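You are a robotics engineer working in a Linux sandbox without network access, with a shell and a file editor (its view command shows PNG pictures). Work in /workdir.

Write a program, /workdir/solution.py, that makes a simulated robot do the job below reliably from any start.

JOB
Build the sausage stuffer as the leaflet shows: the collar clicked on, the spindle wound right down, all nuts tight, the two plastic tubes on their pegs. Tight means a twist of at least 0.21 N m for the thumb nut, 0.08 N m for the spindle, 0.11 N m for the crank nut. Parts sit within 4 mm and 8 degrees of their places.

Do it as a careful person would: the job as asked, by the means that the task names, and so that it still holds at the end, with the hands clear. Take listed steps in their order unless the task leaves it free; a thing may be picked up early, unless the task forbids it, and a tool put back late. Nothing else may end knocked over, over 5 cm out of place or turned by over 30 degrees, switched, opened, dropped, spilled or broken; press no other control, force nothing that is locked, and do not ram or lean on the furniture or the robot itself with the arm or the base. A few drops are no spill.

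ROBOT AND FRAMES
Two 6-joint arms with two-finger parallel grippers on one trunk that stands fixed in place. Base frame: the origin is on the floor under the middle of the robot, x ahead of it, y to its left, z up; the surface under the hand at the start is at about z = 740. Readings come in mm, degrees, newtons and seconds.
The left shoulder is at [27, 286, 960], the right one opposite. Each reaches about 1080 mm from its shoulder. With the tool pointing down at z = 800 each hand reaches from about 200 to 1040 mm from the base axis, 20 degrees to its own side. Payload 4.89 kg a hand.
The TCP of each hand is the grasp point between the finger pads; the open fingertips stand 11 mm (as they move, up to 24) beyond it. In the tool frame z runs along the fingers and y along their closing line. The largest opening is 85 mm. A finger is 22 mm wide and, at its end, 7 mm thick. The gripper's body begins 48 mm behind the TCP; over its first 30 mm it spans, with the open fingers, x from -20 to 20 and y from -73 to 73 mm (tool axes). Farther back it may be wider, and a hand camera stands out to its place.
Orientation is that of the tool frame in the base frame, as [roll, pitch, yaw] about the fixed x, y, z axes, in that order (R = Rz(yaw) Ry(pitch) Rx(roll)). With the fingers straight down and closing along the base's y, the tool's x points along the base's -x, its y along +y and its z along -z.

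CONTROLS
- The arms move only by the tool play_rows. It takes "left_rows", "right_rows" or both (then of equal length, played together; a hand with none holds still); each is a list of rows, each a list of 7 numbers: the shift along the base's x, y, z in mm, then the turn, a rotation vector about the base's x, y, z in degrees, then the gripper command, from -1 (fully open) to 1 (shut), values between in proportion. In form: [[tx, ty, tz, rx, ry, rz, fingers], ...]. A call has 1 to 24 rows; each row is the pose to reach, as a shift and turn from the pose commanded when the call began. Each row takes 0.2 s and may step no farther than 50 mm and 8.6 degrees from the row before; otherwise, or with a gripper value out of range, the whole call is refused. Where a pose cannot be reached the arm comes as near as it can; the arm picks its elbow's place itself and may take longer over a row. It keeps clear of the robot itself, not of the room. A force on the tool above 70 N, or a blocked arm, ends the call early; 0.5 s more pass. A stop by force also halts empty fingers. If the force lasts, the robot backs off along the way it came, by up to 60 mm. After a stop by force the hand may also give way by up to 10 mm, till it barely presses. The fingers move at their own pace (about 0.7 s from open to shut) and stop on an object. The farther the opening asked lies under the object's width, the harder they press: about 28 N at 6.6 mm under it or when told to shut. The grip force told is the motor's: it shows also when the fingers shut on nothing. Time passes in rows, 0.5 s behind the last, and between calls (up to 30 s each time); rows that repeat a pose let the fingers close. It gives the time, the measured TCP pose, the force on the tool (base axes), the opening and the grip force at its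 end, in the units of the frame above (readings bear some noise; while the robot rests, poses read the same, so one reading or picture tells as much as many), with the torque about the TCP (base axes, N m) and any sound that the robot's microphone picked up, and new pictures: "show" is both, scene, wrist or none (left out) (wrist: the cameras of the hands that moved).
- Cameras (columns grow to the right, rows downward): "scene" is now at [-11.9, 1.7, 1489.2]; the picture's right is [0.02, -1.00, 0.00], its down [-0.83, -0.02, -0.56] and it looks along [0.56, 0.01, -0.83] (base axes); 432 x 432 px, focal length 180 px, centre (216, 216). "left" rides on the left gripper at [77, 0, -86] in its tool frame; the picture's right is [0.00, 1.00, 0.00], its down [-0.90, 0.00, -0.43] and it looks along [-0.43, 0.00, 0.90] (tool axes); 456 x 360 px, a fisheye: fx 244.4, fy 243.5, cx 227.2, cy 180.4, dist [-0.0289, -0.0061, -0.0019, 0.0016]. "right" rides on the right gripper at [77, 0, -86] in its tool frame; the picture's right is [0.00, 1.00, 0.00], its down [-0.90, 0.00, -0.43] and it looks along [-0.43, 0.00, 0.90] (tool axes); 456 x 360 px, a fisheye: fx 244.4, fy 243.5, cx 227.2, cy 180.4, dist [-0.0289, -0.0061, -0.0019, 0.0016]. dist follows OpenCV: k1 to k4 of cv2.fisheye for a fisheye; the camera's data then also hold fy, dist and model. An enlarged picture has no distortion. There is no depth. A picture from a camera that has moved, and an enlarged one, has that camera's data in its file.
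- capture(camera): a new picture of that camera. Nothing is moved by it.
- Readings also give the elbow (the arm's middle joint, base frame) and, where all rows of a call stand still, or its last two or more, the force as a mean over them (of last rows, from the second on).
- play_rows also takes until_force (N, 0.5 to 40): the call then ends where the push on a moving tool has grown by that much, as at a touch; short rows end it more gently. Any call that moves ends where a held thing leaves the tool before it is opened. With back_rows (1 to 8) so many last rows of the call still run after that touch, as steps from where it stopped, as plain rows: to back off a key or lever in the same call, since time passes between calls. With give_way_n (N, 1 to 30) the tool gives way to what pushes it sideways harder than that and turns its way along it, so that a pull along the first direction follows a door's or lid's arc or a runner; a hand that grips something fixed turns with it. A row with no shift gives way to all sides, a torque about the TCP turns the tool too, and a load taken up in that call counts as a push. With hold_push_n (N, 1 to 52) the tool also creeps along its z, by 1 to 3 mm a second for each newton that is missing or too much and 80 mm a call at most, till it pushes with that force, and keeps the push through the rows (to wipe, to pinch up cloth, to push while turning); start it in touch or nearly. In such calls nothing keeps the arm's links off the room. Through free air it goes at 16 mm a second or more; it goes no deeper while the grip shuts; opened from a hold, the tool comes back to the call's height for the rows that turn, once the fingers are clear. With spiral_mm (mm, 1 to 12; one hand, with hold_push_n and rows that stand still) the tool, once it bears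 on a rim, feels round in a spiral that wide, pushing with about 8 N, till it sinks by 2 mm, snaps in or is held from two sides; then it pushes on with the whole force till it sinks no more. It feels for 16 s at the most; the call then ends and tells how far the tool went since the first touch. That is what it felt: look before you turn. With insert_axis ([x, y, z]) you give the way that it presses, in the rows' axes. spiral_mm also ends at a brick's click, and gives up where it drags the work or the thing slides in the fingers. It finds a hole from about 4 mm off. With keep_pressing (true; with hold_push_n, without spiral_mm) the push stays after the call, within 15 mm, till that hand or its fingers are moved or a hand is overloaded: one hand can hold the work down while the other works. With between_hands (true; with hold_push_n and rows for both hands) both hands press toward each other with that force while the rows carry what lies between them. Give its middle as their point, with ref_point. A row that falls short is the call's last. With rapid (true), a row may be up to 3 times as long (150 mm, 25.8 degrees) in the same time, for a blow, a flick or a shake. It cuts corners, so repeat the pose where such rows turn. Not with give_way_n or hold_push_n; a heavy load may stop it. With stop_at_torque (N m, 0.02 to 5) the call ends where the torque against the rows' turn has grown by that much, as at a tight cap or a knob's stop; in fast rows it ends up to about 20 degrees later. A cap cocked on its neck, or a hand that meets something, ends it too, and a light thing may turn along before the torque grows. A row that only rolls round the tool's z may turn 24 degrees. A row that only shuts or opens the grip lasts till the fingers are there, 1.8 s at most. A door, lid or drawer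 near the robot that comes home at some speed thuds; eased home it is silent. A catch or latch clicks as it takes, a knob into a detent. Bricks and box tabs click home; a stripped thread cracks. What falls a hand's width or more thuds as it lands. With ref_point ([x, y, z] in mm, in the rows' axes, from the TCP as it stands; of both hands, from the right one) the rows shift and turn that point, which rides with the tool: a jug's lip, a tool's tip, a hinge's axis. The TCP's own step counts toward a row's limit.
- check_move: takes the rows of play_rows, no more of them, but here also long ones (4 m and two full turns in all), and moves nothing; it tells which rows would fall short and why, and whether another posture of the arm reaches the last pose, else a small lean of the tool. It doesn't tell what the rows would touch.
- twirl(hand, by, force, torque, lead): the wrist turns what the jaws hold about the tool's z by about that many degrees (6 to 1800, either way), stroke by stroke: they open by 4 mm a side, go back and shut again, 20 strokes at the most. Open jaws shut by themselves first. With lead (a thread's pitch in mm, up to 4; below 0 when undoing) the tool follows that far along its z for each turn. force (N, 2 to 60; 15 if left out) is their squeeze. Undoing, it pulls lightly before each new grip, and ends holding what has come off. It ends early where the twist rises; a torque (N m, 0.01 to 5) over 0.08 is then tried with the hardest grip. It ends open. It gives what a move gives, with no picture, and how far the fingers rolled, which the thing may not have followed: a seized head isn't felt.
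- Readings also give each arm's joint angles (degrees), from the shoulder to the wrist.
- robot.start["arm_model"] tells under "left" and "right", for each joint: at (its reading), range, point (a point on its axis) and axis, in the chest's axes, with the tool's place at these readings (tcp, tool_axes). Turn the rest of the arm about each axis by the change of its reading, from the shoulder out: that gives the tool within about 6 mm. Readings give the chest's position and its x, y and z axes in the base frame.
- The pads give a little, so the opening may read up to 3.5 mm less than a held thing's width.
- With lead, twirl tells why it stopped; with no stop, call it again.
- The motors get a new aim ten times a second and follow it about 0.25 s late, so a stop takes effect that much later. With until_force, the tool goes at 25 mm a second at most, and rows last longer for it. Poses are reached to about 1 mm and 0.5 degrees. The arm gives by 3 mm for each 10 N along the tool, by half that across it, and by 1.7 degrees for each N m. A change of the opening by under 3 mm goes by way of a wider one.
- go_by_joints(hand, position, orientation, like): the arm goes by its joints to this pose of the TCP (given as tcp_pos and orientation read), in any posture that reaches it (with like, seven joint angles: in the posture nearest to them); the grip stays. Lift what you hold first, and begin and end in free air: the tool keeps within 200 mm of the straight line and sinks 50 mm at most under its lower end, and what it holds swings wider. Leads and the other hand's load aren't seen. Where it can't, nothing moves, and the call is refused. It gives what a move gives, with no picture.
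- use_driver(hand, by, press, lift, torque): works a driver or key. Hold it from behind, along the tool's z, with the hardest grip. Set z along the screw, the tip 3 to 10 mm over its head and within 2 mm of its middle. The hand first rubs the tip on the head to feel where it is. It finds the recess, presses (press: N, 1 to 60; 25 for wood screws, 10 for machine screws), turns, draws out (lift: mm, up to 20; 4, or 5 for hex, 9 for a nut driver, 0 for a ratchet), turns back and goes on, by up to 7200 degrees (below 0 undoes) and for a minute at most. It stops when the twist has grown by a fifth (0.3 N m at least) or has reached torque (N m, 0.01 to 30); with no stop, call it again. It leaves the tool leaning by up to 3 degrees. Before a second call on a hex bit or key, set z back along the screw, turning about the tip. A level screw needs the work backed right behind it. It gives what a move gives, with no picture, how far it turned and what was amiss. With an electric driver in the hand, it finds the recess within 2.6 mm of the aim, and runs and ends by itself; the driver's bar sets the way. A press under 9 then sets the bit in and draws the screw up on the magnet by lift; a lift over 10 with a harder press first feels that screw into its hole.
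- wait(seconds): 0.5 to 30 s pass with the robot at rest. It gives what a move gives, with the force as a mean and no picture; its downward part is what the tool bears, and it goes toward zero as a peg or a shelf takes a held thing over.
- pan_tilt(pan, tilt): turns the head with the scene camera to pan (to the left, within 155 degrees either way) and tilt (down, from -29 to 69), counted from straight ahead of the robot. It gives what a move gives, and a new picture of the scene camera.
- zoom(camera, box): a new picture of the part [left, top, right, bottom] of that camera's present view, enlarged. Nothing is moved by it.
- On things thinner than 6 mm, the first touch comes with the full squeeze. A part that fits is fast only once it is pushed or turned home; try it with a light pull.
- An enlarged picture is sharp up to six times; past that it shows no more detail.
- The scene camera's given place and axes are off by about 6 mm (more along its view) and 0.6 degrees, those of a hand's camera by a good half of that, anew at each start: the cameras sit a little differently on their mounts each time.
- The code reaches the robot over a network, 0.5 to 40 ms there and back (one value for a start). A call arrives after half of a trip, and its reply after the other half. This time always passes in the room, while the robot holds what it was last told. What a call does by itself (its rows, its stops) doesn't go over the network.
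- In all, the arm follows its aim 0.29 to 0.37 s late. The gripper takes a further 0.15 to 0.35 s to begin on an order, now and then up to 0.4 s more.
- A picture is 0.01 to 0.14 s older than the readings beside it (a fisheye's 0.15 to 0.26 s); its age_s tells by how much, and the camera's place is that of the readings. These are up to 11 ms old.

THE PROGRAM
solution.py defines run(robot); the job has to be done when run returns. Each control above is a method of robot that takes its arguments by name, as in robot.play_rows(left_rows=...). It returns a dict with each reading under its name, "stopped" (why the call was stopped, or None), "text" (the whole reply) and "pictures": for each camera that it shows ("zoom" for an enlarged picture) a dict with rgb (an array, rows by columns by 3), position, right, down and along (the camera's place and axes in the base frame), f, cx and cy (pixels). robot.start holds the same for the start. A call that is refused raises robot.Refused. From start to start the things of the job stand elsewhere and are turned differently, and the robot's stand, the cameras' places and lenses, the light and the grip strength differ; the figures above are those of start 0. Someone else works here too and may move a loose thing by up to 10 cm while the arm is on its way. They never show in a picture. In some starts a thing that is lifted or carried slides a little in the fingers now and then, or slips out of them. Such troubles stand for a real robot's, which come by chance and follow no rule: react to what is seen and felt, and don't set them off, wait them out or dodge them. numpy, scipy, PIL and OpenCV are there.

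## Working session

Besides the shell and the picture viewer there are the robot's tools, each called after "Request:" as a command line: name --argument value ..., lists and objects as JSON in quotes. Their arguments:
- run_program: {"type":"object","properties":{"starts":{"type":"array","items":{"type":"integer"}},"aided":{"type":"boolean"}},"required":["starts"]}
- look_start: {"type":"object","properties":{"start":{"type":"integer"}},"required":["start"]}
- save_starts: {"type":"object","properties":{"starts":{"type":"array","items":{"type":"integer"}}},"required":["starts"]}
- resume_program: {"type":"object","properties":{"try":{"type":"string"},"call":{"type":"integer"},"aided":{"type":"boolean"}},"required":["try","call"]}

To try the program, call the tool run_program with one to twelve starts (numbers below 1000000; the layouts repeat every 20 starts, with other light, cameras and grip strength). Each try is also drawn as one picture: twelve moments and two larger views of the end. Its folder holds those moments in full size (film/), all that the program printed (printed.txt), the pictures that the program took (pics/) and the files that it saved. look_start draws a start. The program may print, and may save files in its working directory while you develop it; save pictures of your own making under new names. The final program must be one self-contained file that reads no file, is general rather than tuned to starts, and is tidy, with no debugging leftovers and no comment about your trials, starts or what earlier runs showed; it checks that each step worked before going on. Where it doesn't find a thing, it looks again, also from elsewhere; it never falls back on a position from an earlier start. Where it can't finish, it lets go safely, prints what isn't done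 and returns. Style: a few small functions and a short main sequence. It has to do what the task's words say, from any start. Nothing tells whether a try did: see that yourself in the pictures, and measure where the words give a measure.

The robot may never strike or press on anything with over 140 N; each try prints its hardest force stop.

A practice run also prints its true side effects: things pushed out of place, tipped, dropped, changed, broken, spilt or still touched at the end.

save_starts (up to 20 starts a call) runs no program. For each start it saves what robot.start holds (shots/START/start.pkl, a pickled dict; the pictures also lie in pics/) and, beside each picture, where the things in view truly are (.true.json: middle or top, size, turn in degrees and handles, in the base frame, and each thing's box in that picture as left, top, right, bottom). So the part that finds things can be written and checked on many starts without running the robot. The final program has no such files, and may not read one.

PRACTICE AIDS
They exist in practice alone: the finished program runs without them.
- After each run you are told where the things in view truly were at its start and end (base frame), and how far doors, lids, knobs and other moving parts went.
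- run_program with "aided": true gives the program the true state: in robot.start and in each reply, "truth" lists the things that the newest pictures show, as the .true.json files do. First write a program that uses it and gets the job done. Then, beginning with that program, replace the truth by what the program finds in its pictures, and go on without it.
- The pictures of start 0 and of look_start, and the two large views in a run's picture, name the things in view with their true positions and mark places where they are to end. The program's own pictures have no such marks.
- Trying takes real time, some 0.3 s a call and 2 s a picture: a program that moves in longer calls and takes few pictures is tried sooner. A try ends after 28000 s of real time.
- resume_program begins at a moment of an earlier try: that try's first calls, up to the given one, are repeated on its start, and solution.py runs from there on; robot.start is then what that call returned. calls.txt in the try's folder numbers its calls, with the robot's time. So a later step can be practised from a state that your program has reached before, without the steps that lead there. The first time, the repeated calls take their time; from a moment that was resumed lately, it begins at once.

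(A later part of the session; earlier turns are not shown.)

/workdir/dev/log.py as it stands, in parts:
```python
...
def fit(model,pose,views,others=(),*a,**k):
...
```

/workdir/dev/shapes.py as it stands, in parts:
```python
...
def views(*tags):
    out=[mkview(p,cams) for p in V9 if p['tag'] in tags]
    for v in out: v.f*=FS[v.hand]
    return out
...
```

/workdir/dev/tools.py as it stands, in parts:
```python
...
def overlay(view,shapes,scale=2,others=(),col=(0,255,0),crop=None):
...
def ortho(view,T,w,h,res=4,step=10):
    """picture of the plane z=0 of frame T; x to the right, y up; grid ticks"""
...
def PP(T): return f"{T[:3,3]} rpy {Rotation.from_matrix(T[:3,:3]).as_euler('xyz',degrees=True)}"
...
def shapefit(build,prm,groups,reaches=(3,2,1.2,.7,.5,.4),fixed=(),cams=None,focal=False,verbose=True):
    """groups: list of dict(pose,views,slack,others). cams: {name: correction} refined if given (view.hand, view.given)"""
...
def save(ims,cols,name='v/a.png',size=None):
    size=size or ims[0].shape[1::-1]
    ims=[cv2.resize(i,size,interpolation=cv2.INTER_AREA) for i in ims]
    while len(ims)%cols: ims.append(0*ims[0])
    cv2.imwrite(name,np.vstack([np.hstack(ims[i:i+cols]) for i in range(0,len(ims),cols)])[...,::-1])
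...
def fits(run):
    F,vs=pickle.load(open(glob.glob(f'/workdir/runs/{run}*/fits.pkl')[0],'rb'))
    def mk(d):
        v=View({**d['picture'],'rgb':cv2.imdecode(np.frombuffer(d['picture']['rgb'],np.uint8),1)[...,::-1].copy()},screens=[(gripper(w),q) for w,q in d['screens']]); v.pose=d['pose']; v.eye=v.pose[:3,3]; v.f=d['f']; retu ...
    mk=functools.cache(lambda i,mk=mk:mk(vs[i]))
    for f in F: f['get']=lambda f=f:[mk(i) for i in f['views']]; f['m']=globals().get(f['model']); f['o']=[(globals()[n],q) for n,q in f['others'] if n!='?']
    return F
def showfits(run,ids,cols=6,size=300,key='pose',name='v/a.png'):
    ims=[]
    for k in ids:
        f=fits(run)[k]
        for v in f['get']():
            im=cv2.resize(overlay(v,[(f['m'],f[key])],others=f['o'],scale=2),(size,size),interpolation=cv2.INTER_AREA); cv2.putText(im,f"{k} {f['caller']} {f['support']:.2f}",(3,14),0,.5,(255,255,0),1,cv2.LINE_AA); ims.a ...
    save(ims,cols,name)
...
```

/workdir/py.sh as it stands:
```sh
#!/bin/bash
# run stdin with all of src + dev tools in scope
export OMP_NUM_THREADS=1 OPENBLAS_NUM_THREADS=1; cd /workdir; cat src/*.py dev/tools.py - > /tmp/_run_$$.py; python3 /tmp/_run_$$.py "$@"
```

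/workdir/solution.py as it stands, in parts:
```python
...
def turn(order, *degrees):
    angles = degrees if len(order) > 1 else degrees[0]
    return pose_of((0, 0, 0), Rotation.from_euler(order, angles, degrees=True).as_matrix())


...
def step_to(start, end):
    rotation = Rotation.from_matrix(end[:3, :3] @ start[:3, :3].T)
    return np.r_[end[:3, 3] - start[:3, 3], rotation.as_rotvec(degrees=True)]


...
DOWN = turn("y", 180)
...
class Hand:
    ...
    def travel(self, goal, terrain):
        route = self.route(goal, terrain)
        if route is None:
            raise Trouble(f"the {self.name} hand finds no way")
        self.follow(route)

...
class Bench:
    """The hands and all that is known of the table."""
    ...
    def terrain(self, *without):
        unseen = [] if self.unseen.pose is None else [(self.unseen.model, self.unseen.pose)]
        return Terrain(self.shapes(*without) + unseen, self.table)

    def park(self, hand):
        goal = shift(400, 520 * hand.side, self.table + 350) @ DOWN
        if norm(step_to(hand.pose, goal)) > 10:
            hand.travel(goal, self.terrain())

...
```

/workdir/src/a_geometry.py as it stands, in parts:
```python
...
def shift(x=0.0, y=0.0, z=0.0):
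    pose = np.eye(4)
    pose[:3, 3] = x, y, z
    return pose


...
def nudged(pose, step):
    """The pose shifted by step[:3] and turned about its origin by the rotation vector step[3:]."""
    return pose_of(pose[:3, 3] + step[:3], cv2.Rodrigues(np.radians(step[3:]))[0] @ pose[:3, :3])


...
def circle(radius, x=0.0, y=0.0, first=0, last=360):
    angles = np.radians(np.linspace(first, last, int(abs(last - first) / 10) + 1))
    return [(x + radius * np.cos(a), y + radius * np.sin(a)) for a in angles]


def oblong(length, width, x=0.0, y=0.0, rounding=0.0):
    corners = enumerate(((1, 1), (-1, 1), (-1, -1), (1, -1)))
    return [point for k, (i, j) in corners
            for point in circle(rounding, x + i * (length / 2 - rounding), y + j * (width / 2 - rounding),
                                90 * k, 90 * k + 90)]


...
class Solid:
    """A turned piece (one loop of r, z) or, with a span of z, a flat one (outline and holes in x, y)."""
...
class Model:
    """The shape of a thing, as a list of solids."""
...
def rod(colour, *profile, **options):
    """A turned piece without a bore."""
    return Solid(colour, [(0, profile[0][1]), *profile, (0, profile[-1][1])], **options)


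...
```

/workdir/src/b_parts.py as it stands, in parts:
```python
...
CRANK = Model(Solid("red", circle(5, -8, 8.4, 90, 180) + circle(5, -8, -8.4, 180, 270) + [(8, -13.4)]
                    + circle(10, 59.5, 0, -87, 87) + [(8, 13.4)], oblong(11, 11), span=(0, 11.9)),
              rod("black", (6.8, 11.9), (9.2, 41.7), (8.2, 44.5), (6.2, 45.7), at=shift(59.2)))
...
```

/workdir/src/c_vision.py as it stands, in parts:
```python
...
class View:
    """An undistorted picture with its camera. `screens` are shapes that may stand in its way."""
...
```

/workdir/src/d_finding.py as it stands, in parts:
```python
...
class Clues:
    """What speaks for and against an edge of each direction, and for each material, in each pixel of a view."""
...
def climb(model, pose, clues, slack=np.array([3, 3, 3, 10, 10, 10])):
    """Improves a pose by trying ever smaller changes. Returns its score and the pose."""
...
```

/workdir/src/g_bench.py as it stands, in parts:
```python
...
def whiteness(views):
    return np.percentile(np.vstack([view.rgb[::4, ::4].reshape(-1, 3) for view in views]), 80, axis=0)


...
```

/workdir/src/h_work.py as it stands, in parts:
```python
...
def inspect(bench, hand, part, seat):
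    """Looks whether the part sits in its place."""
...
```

```bash
cd /workdir && ./py.sh <<'EOF'
showfits('019',[13,17,41,45,49,50],cols=4,size=420)
EOF
cat runs/019_start2/printed.txt | tail -20; grep -n "click\|sound\|thud" runs/019_start2/log.txt | cut -c1-200
```

```text
t 1385 cpu 47
129: 103  443.9 > click
```

View /workdir/v/a.png

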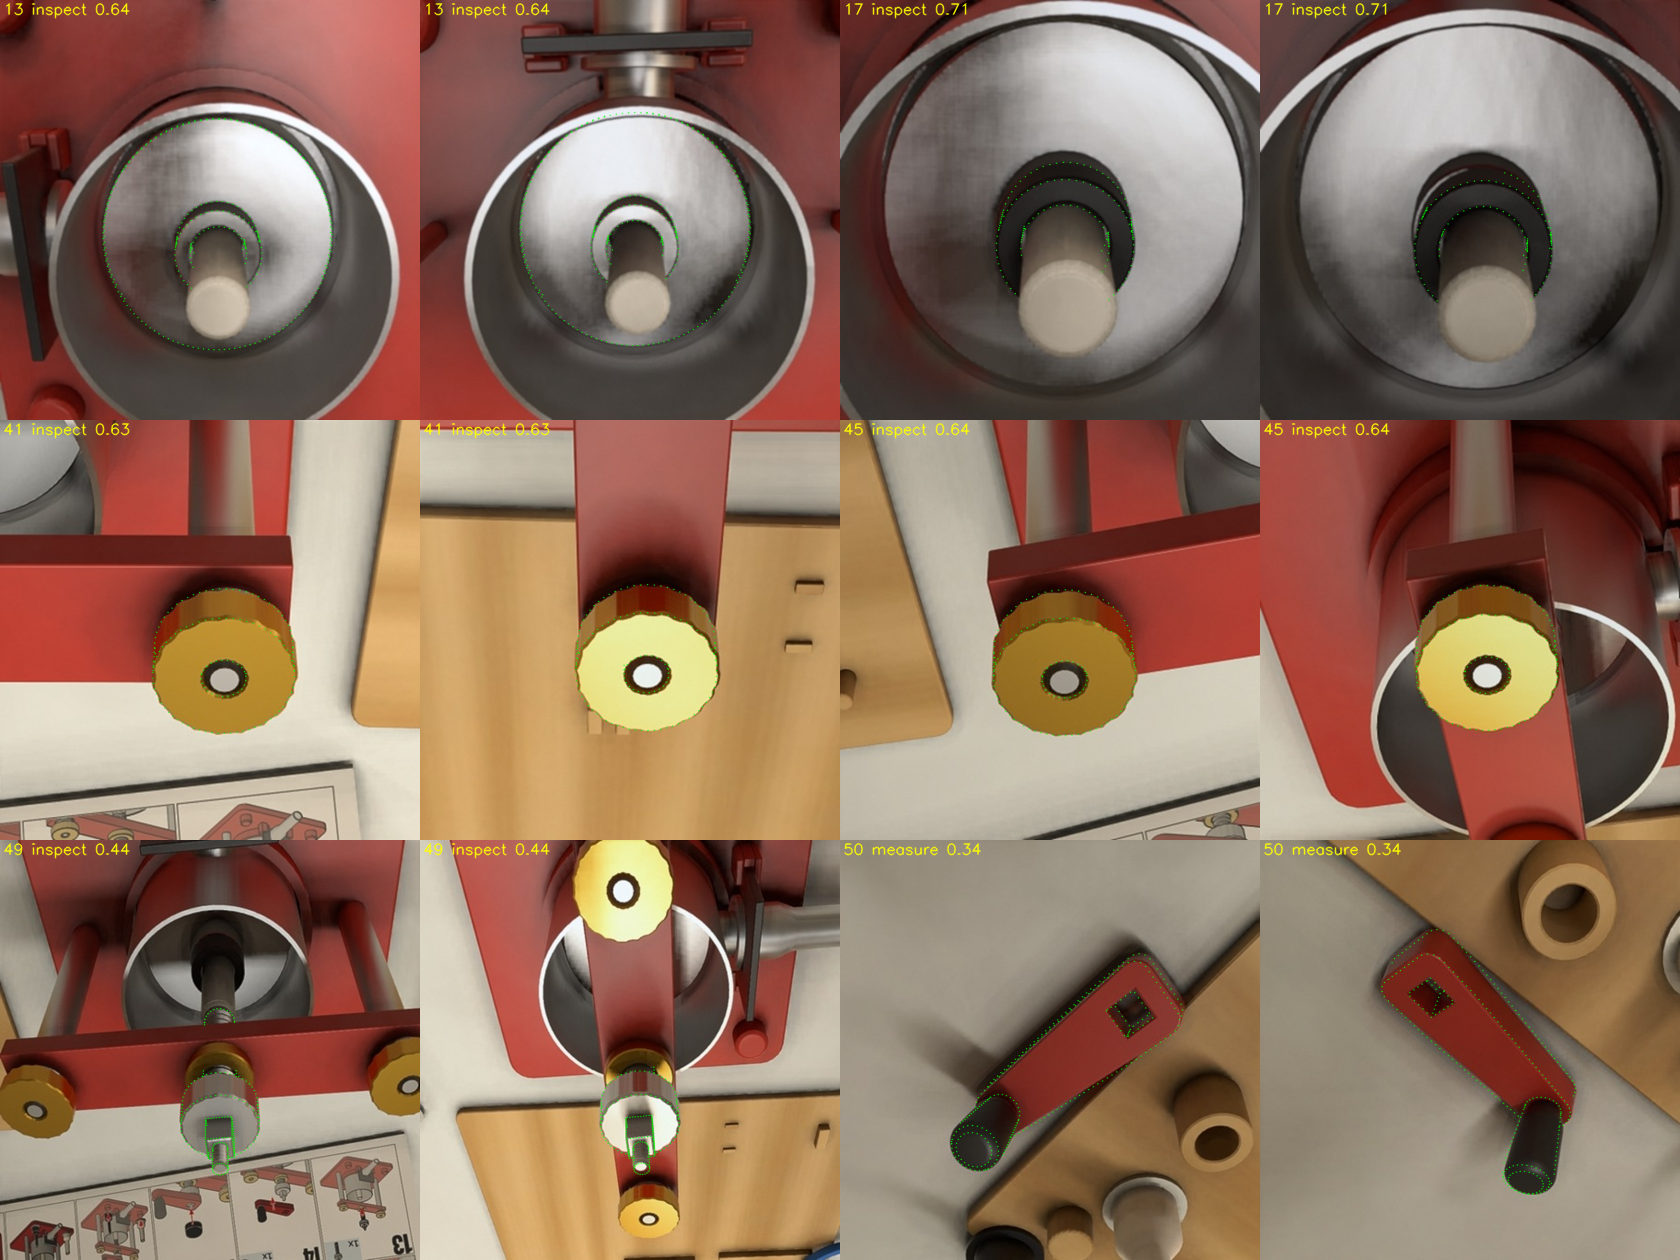

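```bash
cd /workdir && ./py.sh <<'EOF'
ims=[]
for k in (43,44,39,40,52,48):
    f=fits('019')[k]
    for v in f['get']():
        ims.append(cv2.resize(v.rgb,(400,400),interpolation=cv2.INTER_CUBIC))
save(ims,4)
EOF
```

```text
(no output)
```

View /workdir/v/a.png

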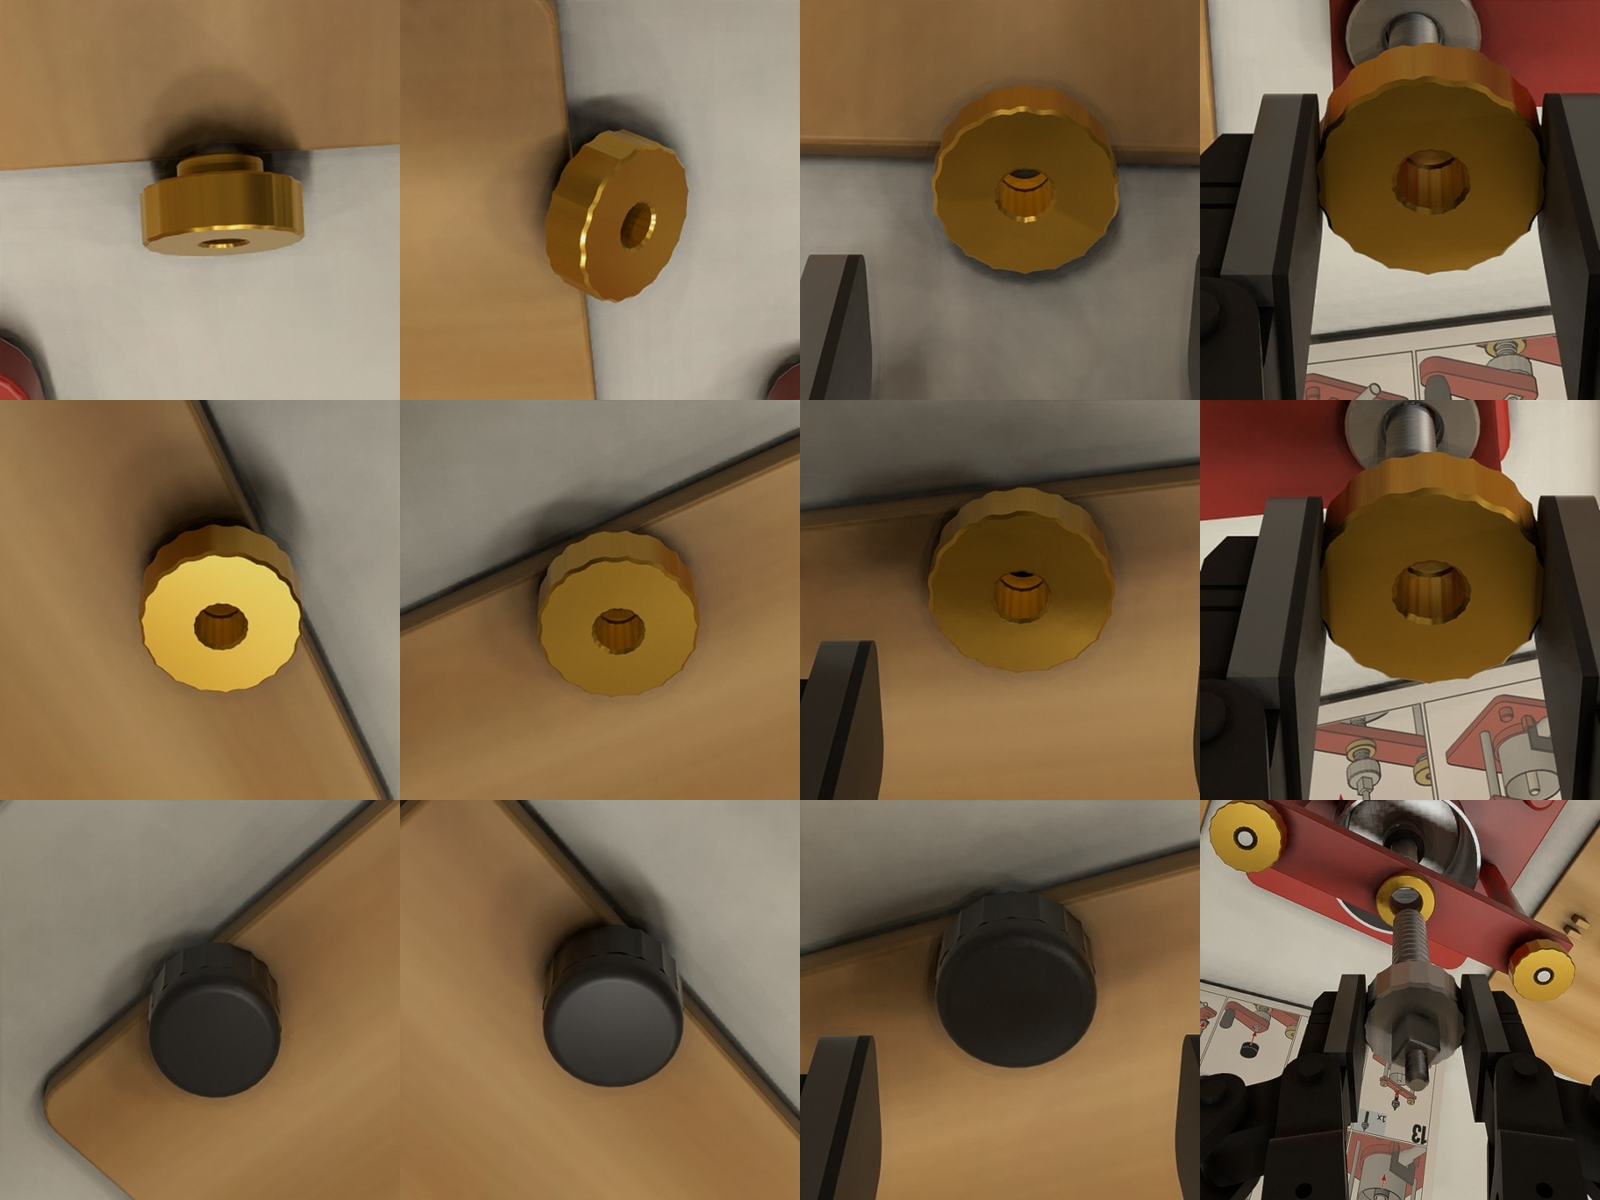

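```bash
cd /workdir && ./py.sh <<'EOF'
F=fits('019')
def nut(r=14.7,h=10,hr=8,hh=4.5,bore=4.65): return Model(Solid("brass",[(bore,-hh),(hr,-hh),(hr,0),(r,0),(r,h),(bore,h)],spacing=1.2))
G=[dict(pose=F[k]['pose'],views=F[k]['get'](),others=F[k]['o']) for k in (43,39)]
prm,m=shapefit(nut,dict(r=14.7,h=10,hr=8,hh=4.5,bore=4.65),G,reaches=(1,.7,.5,.4))
ims=[overlay(v,[(m,G[0]['pose'])]) for v in G[0]['views'][:2]]
f=F[50]; vs=f['get'](); w=whiteness(vs); print(w)
cl=[Clues(v,np.array([200,190,170.])) for v in vs]
best=[]
rng=np.random.default_rng(0)
for k in range(12):
    p=nudged(f['pose'],rng.normal(size=6)*[2,2,2,6,6,4]); p,s=fit(CRANK,p,vs,f['o']); best.append((s,p)); print(round(s,2),PP(p))
s,p=max(best,key=lambda b:b[0])
t=time.time(); sc,q=climb(CRANK,f['start'],cl); q,s2=fit(CRANK,q,vs,f['o']); print('climb',sc,s2,PP(q),time.time()-t)
ims+=[overlay(v,[(CRANK,p)]) for v in vs]
save(ims,4,size=(480,480))
EOF
```

```text
r=14.74 h=9.93 hr=7.60 hh=4.70 bore=4.79 support 0.65
   [ 366.84 -159.71  749.98] rpy [ -1.79 -47.1  -87.26]
   [ 335.27 -320.88  751.72] rpy [ -1.03  -0.21 -38.14]
[160. 150. 134.]
0.33 [ 520.88 -455.41  743.  ] rpy [18.7   0.92 -8.96]
0.24 [ 523.88 -454.3   738.51] rpy [ 10.    -8.95 -12.25]
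0.32 [ 519.38 -455.32  743.17] rpy [18.24  1.38 -9.3 ]
0.34 [ 520.92 -455.31  743.01] rpy [19.23  1.03 -8.67]
0.34 [ 520.31 -455.58  744.04] rpy [16.22 -0.53 -8.79]
0.34 [ 520.61 -455.36  743.06] rpy [18.5   0.76 -9.2 ]
0.35 [ 520.51 -454.9   743.46] rpy [21.91 -0.45 -7.44]
0.18 [ 522.06 -455.88  742.67] rpy [13.35  9.59 -1.72]
0.14 [ 522.14 -455.92  742.01] rpy [ 1.48  0.06 -7.6 ]
0.33 [ 519.67 -455.07  743.72] rpy [20.98 -0.33 -9.56]
0.34 [ 520.76 -455.8   743.15] rpy [17.02  1.17 -9.48]
0.18 [ 521.4  -455.44  744.03] rpy [-3.09 -0.62 -8.62]
climb 0.8060663 0.33372180065288076 [ 520.88 -455.41  743.04] rpy [18.63  0.97 -8.99] 0.24422216415405273
```

View /workdir/v/a.png

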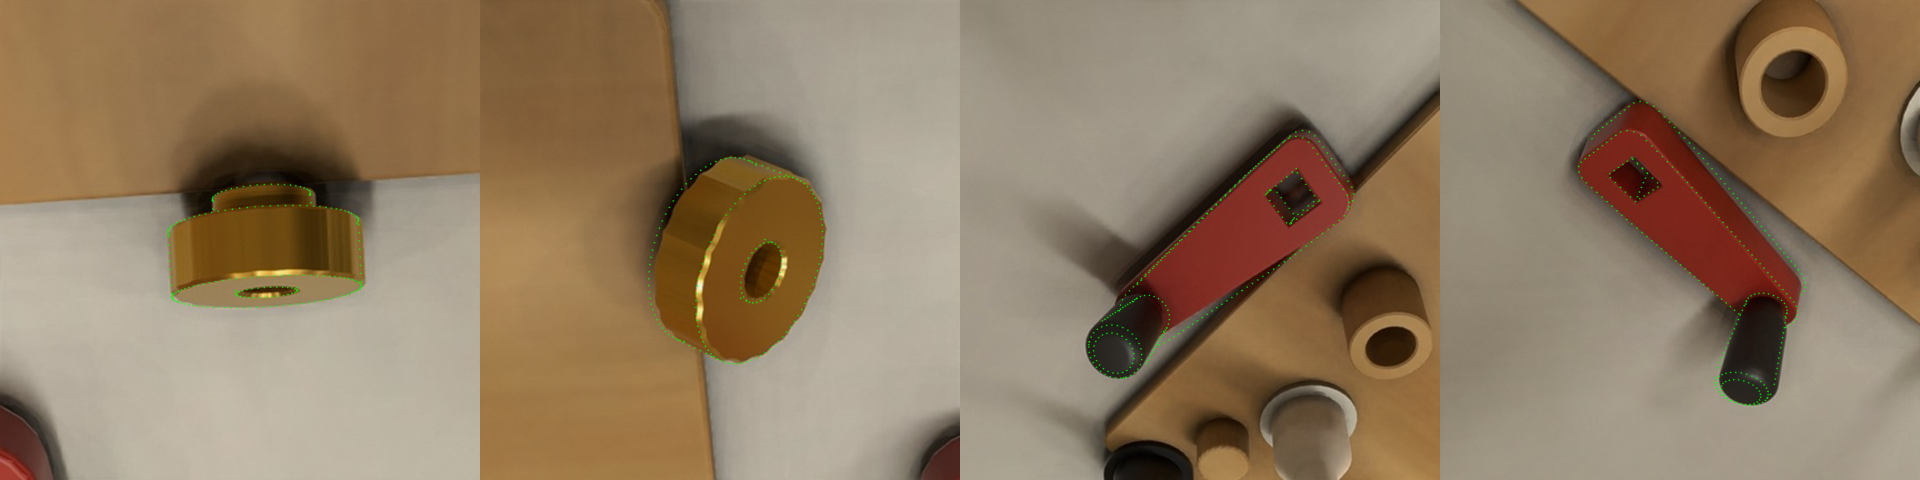

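```bash
cd /workdir && ./py.sh <<'EOF'
V=pickle.load(open('runs/009_start2/views.pkl','rb')); print(type(V)); 
L=V if isinstance(V,list) else V['views']
print([ (p.get('tag'),p['hand']) for p in L if 'crank' in str(p.get('tag'))])
cams=pickle.load(open('dev/cams3.pkl','rb')); print(cams)
vs=fits('019')[50]['get']()
ims=[cv2.resize(v.rgb,(640,640),interpolation=cv2.INTER_CUBIC) for v in vs]+[cv2.resize(p['rgb'],(640,640),interpolation=cv2.INTER_CUBIC) for p in L if p.get('tag')=='crank'][:4]
save(ims,3)
EOF
```

```text
<class 'list'>
[('crank', 'right'), ('cranknut', 'right'), ('crank', 'right'), ('cranknut', 'right'), ('crank', 'right'), ('cranknut', 'right')]
{'left': array([-2.09, -3.67,  0.17, -0.36,  0.14, -0.05,  0.08]), 'right': array([-2.8 ,  0.64, -8.98, -0.36, -0.11, -0.02,  0.04])}
```

View /workdir/v/a.png

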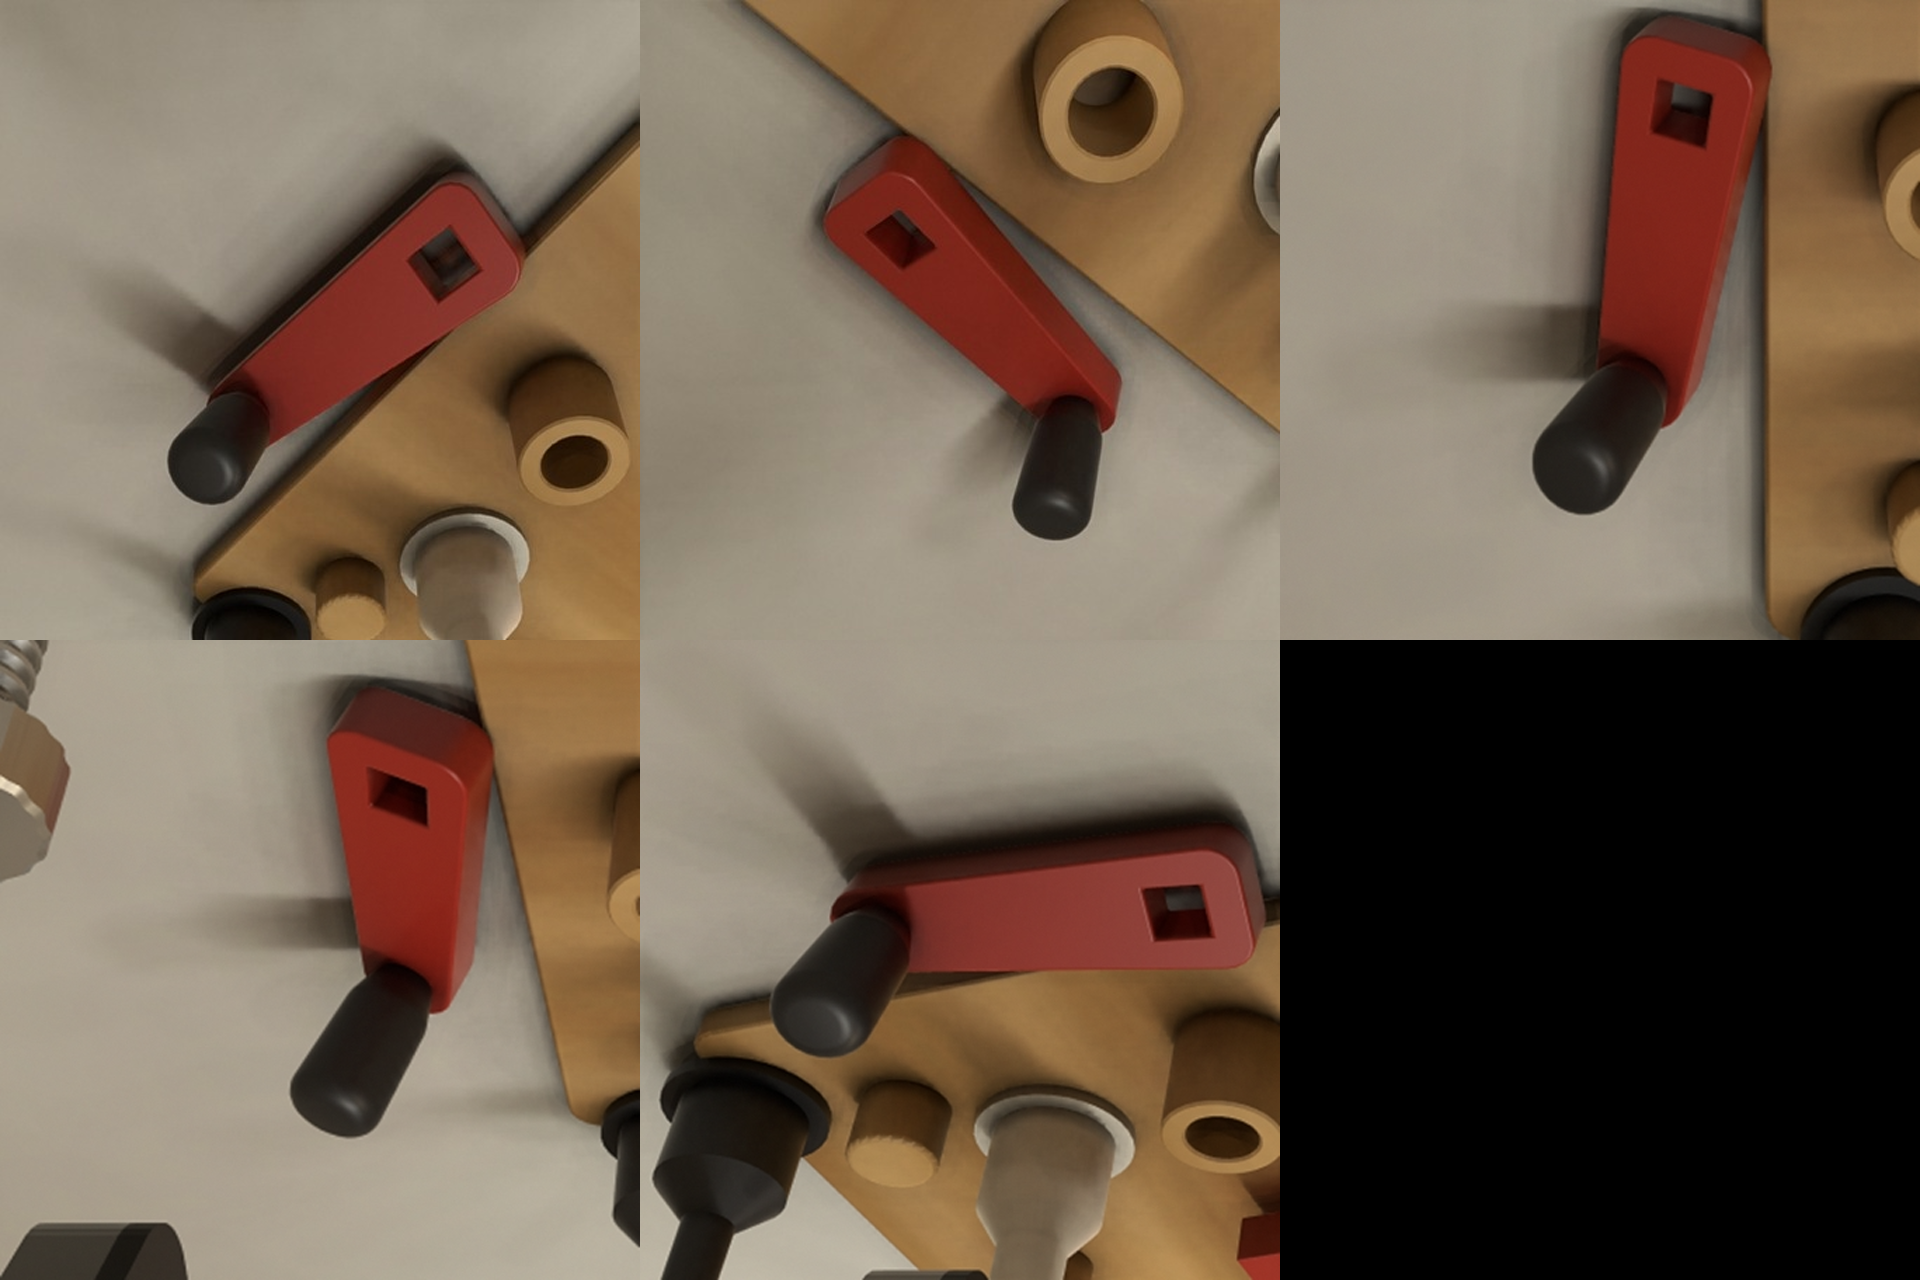

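```bash
cd /workdir && ./py.sh <<'EOF'
L=pickle.load(open('runs/009_start2/views.pkl','rb')); cams=pickle.load(open('dev/cams3.pkl','rb'))
f=fits('019')[50]; vs=f['get']()+[View(p,cams['right']) for p in L if p.get('tag')=='crank']
def crank(x0=-13,a=13.4,rc=6,x1=68,b=8.5,rt=6,h=11.9,q=11,hx=59.2,r0=6.6,r1=8.6,z1=26,r2=8.8,z2=40,top=45.7,r3=5):
    return Model(Solid("red",circle(rc,x0+rc,a-rc,86,180)+circle(rc,x0+rc,rc-a,180,274)+circle(rt,x1-rt,rt-b,274,360)+circle(rt,x1-rt,b-rt,0,86),oblong(q,q),span=(0,h),spacing=1.3),
      rod("black",(r0,h),(r1,z1),(r2,z2),(r2-1.1,top-1.8),(r3,top),at=shift(hx),spacing=1.3))
import inspect
P={k:v.default for k,v in inspect.signature(crank).parameters.items()}
G=[dict(pose=f['pose'],views=vs,others=f['o'])]
prm,m=shapefit(crank,P,G,reaches=(3,2,2,1.2,1.2,.7,.5,.4))
save([overlay(v,[(m,G[0]['pose'])],crop=1.2) for v in vs],3,size=(560,560))
EOF
```

```text
x0=-13.88 a=13.31 rc=6.35? x1=69.09? b=9.01 rt=5.92? h=11.62 q=11.65 hx=60.47 r0=6.58 r1=8.45 z1=24.30? r2=9.28 z2=41.58 top=44.96 r3=7.02 support 0.53
   [ 520.21 -455.32  743.85] rpy [18.45  1.22 -8.98]
```

View /workdir/v/a.png

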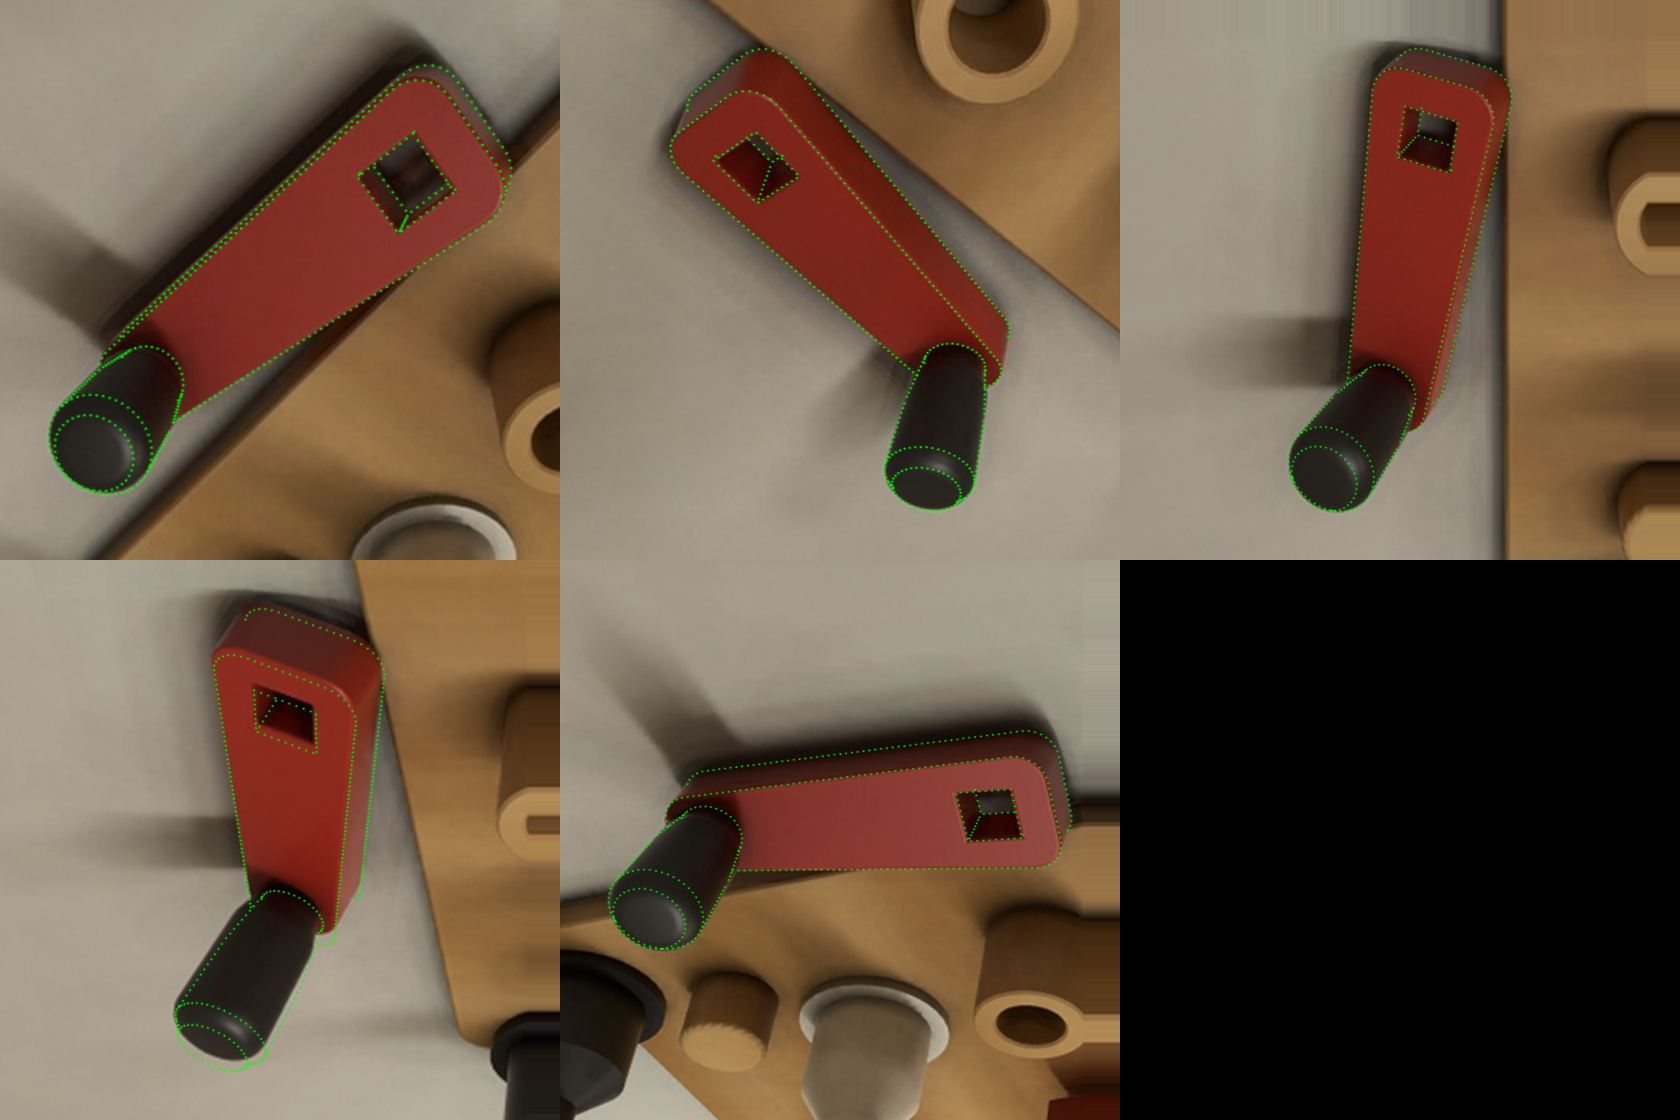

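```bash
cd /workdir && ./py.sh <<'EOF'
L=pickle.load(open('runs/009_start2/views.pkl','rb')); cams=pickle.load(open('dev/cams3.pkl','rb'))
f=fits('019')[50]; vs=f['get']()+[View(p,cams['right']) for p in L if p.get('tag')=='crank'][::2]
def crank(x0=-13.9,a=13.3,rc=6.3,x1=69,b=9,rt=6,h=11.7,q=11.6,hx=60.4,r0=6.6,r1=8.5,z1=24,r2=9.2,z2=41,top=45,r3=6.5):
    return Model(Solid("red",circle(rc,x0+rc,a-rc,86,180)+circle(rc,x0+rc,rc-a,180,274)+circle(rt,x1-rt,rt-b,274,360)+circle(rt,x1-rt,b-rt,0,86),oblong(q,q),span=(0,h),spacing=1.3),
      rod("black",(r0,h),(r1,z1),(r2,z2),(r2-.8,top-1.5),(r3,top),at=shift(hx),spacing=1.3))
import inspect
P={k:v.default for k,v in inspect.signature(crank).parameters.items()}
G=[dict(pose=f['pose'],views=vs,others=f['o'])]
prm,m=shapefit(crank,P,G,reaches=(2,1.2,1.2,.7,.5,.4))
F=fits('019')
def cn(r=12.85,h=14.2,r2=11,top=16,k=9,rk=13.2): return Model(rod("black",(rk,0),(rk,k),(r,k),(r,h),(r2,top),spacing=1.2))
G=[dict(pose=F[52]['pose'],views=F[52]['get'](),others=F[52]['o'])]
prm,m=shapefit(cn,dict(r=12.85,h=14.2,r2=11,top=16,k=9,rk=13.3),G,reaches=(1,.7,.5,.4))
save([overlay(v,[(m,G[0]['pose'])],crop=1.3) for v in G[0]['views']],3,size=(400,400))
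EOF
cat > /tmp/reach.py <<'EOF'
def run(robot):
    import pickle,re
    b=Bench(robot); out={}
    for h in b.hands.values(): b.park(h)
    print(robot.check_move(right_rows=[[0,0,-300,0,0,0,-1],[-70,120,-310,0,0,0,-1]])['text'][:900])
    r=robot.check_move(right_rows=[[0,0,-300,0,0,0,-1],[-70,120,-310,0,0,0,-1]]); print({k:v for k,v in r.items() if k!='text'})
    def ok(h,T):
        rows=[[*step_to(h.pose,shift(z=dz)@T).tolist(),0] for dz in (250,60,0)]
        t=robot.check_move(**{h.name+'_rows':rows})['text']
        m=re.findall(r'row (\d)',t); c='.'
        if m: c='b' if 'body' in t else 'o' if 'other arm' in t else 's' if 'itself' in t else 'j' if 'joint' in t else 'x'
        out[c]=t
        return c
    R,L=b.hands[-1],b.hands[1]
    def table(h,sign,label,xs=(270,300,330,360,390),ys=(100,170,240,310,380,450,520),yaws=(0,90,-90)):
        print(label,h.name,'ys',ys)
        for x in xs: print(x,'  '.join(''.join(ok(h,shift(x,sign*y,770)@turn('z',a)@DOWN) for a in yaws) for y in ys))
    table(R,-1,'own side')
    table(R,1,'other side, park 400,520',xs=(270,310,350,450,600),ys=(170,260,350,440))
    L.travel(shift(450,680,1150)@DOWN,b.terrain())
    table(R,1,'other side, park 450,680',xs=(270,310,350,450,600),ys=(170,260,350,440))
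    for k,v in out.items(): print(k,v[:400])
EOF
cat src/*.py /tmp/reach.py > solution.py
```

```text
x0=-13.77 a=13.34 rc=6.26? x1=69.66? b=9.35 rt=7.44? h=11.26 q=11.63 hx=60.24 r0=6.16 r1=8.38 z1=22.96? r2=9.18 z2=41.41? top=45.02 r3=7.06 support 0.62
   [ 520.17 -455.37  744.07] rpy [18.17  1.58 -8.91]
r=12.90 h=13.13? r2=11.47 top=15.69? k=10.00? rk=13.02 support 0.63
   [ 333.24 -395.7   747.61] rpy [  0.26  -0.73 -17.06]
```

Request:
run_program --starts '[2]'

```text
start 2: the program ran to its end; ended at 12 s after 230 calls; force stops 0; side effects: none; picture: runs/020_start2/film.png
truly, at the start (base frame, mm): stuffer base middle [501.0, -27.0, 825.0], turned -89.0 degrees; stuffer barrel middle [584.0, 170.0, 790.0], turned -90.0 degrees; steel tube middle [394.0, 140.0, 766.0], turned -90.0 degrees; locking fork middle [505.0, 160.0, 777.0], turned -90.0 degrees; piston middle [597.0, 320.0, 794.0], turned -90.0 degrees; piston seal middle [323.0, 316.0, 755.0], turned 103.0 degrees; seal plate middle [493.0, 320.0, 765.0], turned -90.0 degrees; stuffer bridge middle [535.0, -270.0, 765.0], turned -90.0 degrees; spacer middle [610.0, -200.0, 810.0], turned -90.0 degrees; washer middle [465.0, -200.0, 757.0], turned -90.0 degrees; white tube middle [582.0, -392.0, 790.0], turned 9.0 degrees; spacer middle [610.0, -255.0, 810.0], turned -90.0 degrees; washer middle [465.0, -255.0, 757.0], turned -90.0 degrees; black tube middle [644.0, -420.0, 790.0], turned -46.0 degrees; crank middle [547.0, -468.0, 765.0], turned -9.0 degrees; stem collar middle [483.0, 247.0, 755.0], turned -49.0 degrees
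truly, at the end (base frame, mm): stuffer base middle [501.0, -27.0, 825.0], turned -89.0 degrees; stuffer barrel middle [584.0, 170.0, 790.0], turned -90.0 degrees; steel tube middle [394.0, 140.0, 766.0], turned -90.0 degrees; locking fork middle [505.0, 160.0, 777.0], turned -90.0 degrees; piston middle [597.0, 320.0, 794.0], turned -90.0 degrees; piston seal middle [323.0, 316.0, 755.0], turned 103.0 degrees; seal plate middle [493.0, 320.0, 765.0], turned -90.0 degrees; stuffer bridge middle [535.0, -270.0, 765.0], turned -90.0 degrees; spacer middle [610.0, -200.0, 810.0], turned -90.0 degrees; washer middle [465.0, -200.0, 757.0], turned -90.0 degrees; white tube middle [582.0, -392.0, 790.0], turned 9.0 degrees; spacer middle [610.0, -255.0, 810.0], turned -90.0 degrees; washer middle [465.0, -255.0, 757.0], turned -90.0 degrees; black tube middle [644.0, -420.0, 790.0], turned -46.0 degrees; crank middle [547.0, -468.0, 765.0], turned -9.0 degrees; stem collar middle [483.0, 247.0, 755.0], turned -49.0 degrees
every row is in reach
{'stopped': None, 'every row is in reach': '', 'pictures': {}}
own side right ys (100, 170, 240, 310, 380, 450, 520)
270 ...  ...  ...  bbb  bbb  bbb  bbb
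300 ...  ...  ...  bbb  bbb  bbb  bbb
330 ...  ...  ...  ...  bbb  bbb  ...
360 ...  ...  ...  ...  ...  ...  ...
390 ...  ...  ...  ...  ...  ...  ...
other side, park 400,520 right ys (170, 260, 350, 440)
270 ...  ooo  ooo  ooo
310 ...  o..  o..  ooo
350 ...  ...  ...  ooo
450 ...  ...  ...  jjj
600 ...  ...  jjj  jjj
other side, park 450,680 right ys (170, 260, 350, 440)
270 ...  ooo  ooo  ooo
310 ...  o..  ooo  jjj
350 ...  ...  ...  jjj
450 ...  ...  ...  jjj
600 ...  ...  jjj  jjj
. every row is in reach
b right hand would fall short: row 3 (row 3: the arm would meet the robot's body; short by 14.0 mm and 0.0 degrees; no clear posture reaches the last pose from here; it does with the tool turned by [0.0, 15.0, 0.0] degrees about the base axes)
o right hand would fall short: row 2, 3 (row 2: the arm would meet the other arm; short by 184.0 mm and 0.0 degrees; no clear posture reaches the last pose from here; it does with the tool turned by [0.0, 15.0, 0.0] degrees about the base axes)
j right hand would fall short: row 1, 2, 3 (row 1: joint 3 at its end (1 is at the shoulder); short by 162.0 mm and 15.0 degrees; no clear posture reaches the last pose from here)
```

```bash
cd /workdir
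./py.sh <<'EOF'
F=fits('019'); S=pickle.load(open('runs/019_start2/snaps.pkl','rb')); st=S[4]['state']; LB,RB=st['poses'][2:]
ims=[]
F18=fits('018')
v=F18[0]['get']()
ims.append(ortho(v[1],LB@shift(z=18),(-150,-20),(-150,-60),res=4))
ims.append(ortho(v[0],LB@shift(z=18),(-150,-20),(-150,-60),res=4))
ims+= [v[0].rgb,v[1].rgb]
for k in (22,27): ims+=[x.rgb for x in F[k]['get']()[:2]]
save(ims,4,size=(470,400))
EOF
ls runs/019_start2/film runs/019_start2/pics | head -20
```

```text
runs/019_start2/film:
00_151s.png
01_178s.png
02_234s.png
03_279s.png
04_349s.png
05_413s.png
06_513s.png
07_602s.png
08_796s.png
09_948s.png
10_1207s.png
11_1385s.png

runs/019_start2/pics:
122_zoom.json
122_zoom.png
124_zoom.json
124_zoom.png
126_zoom.json
```

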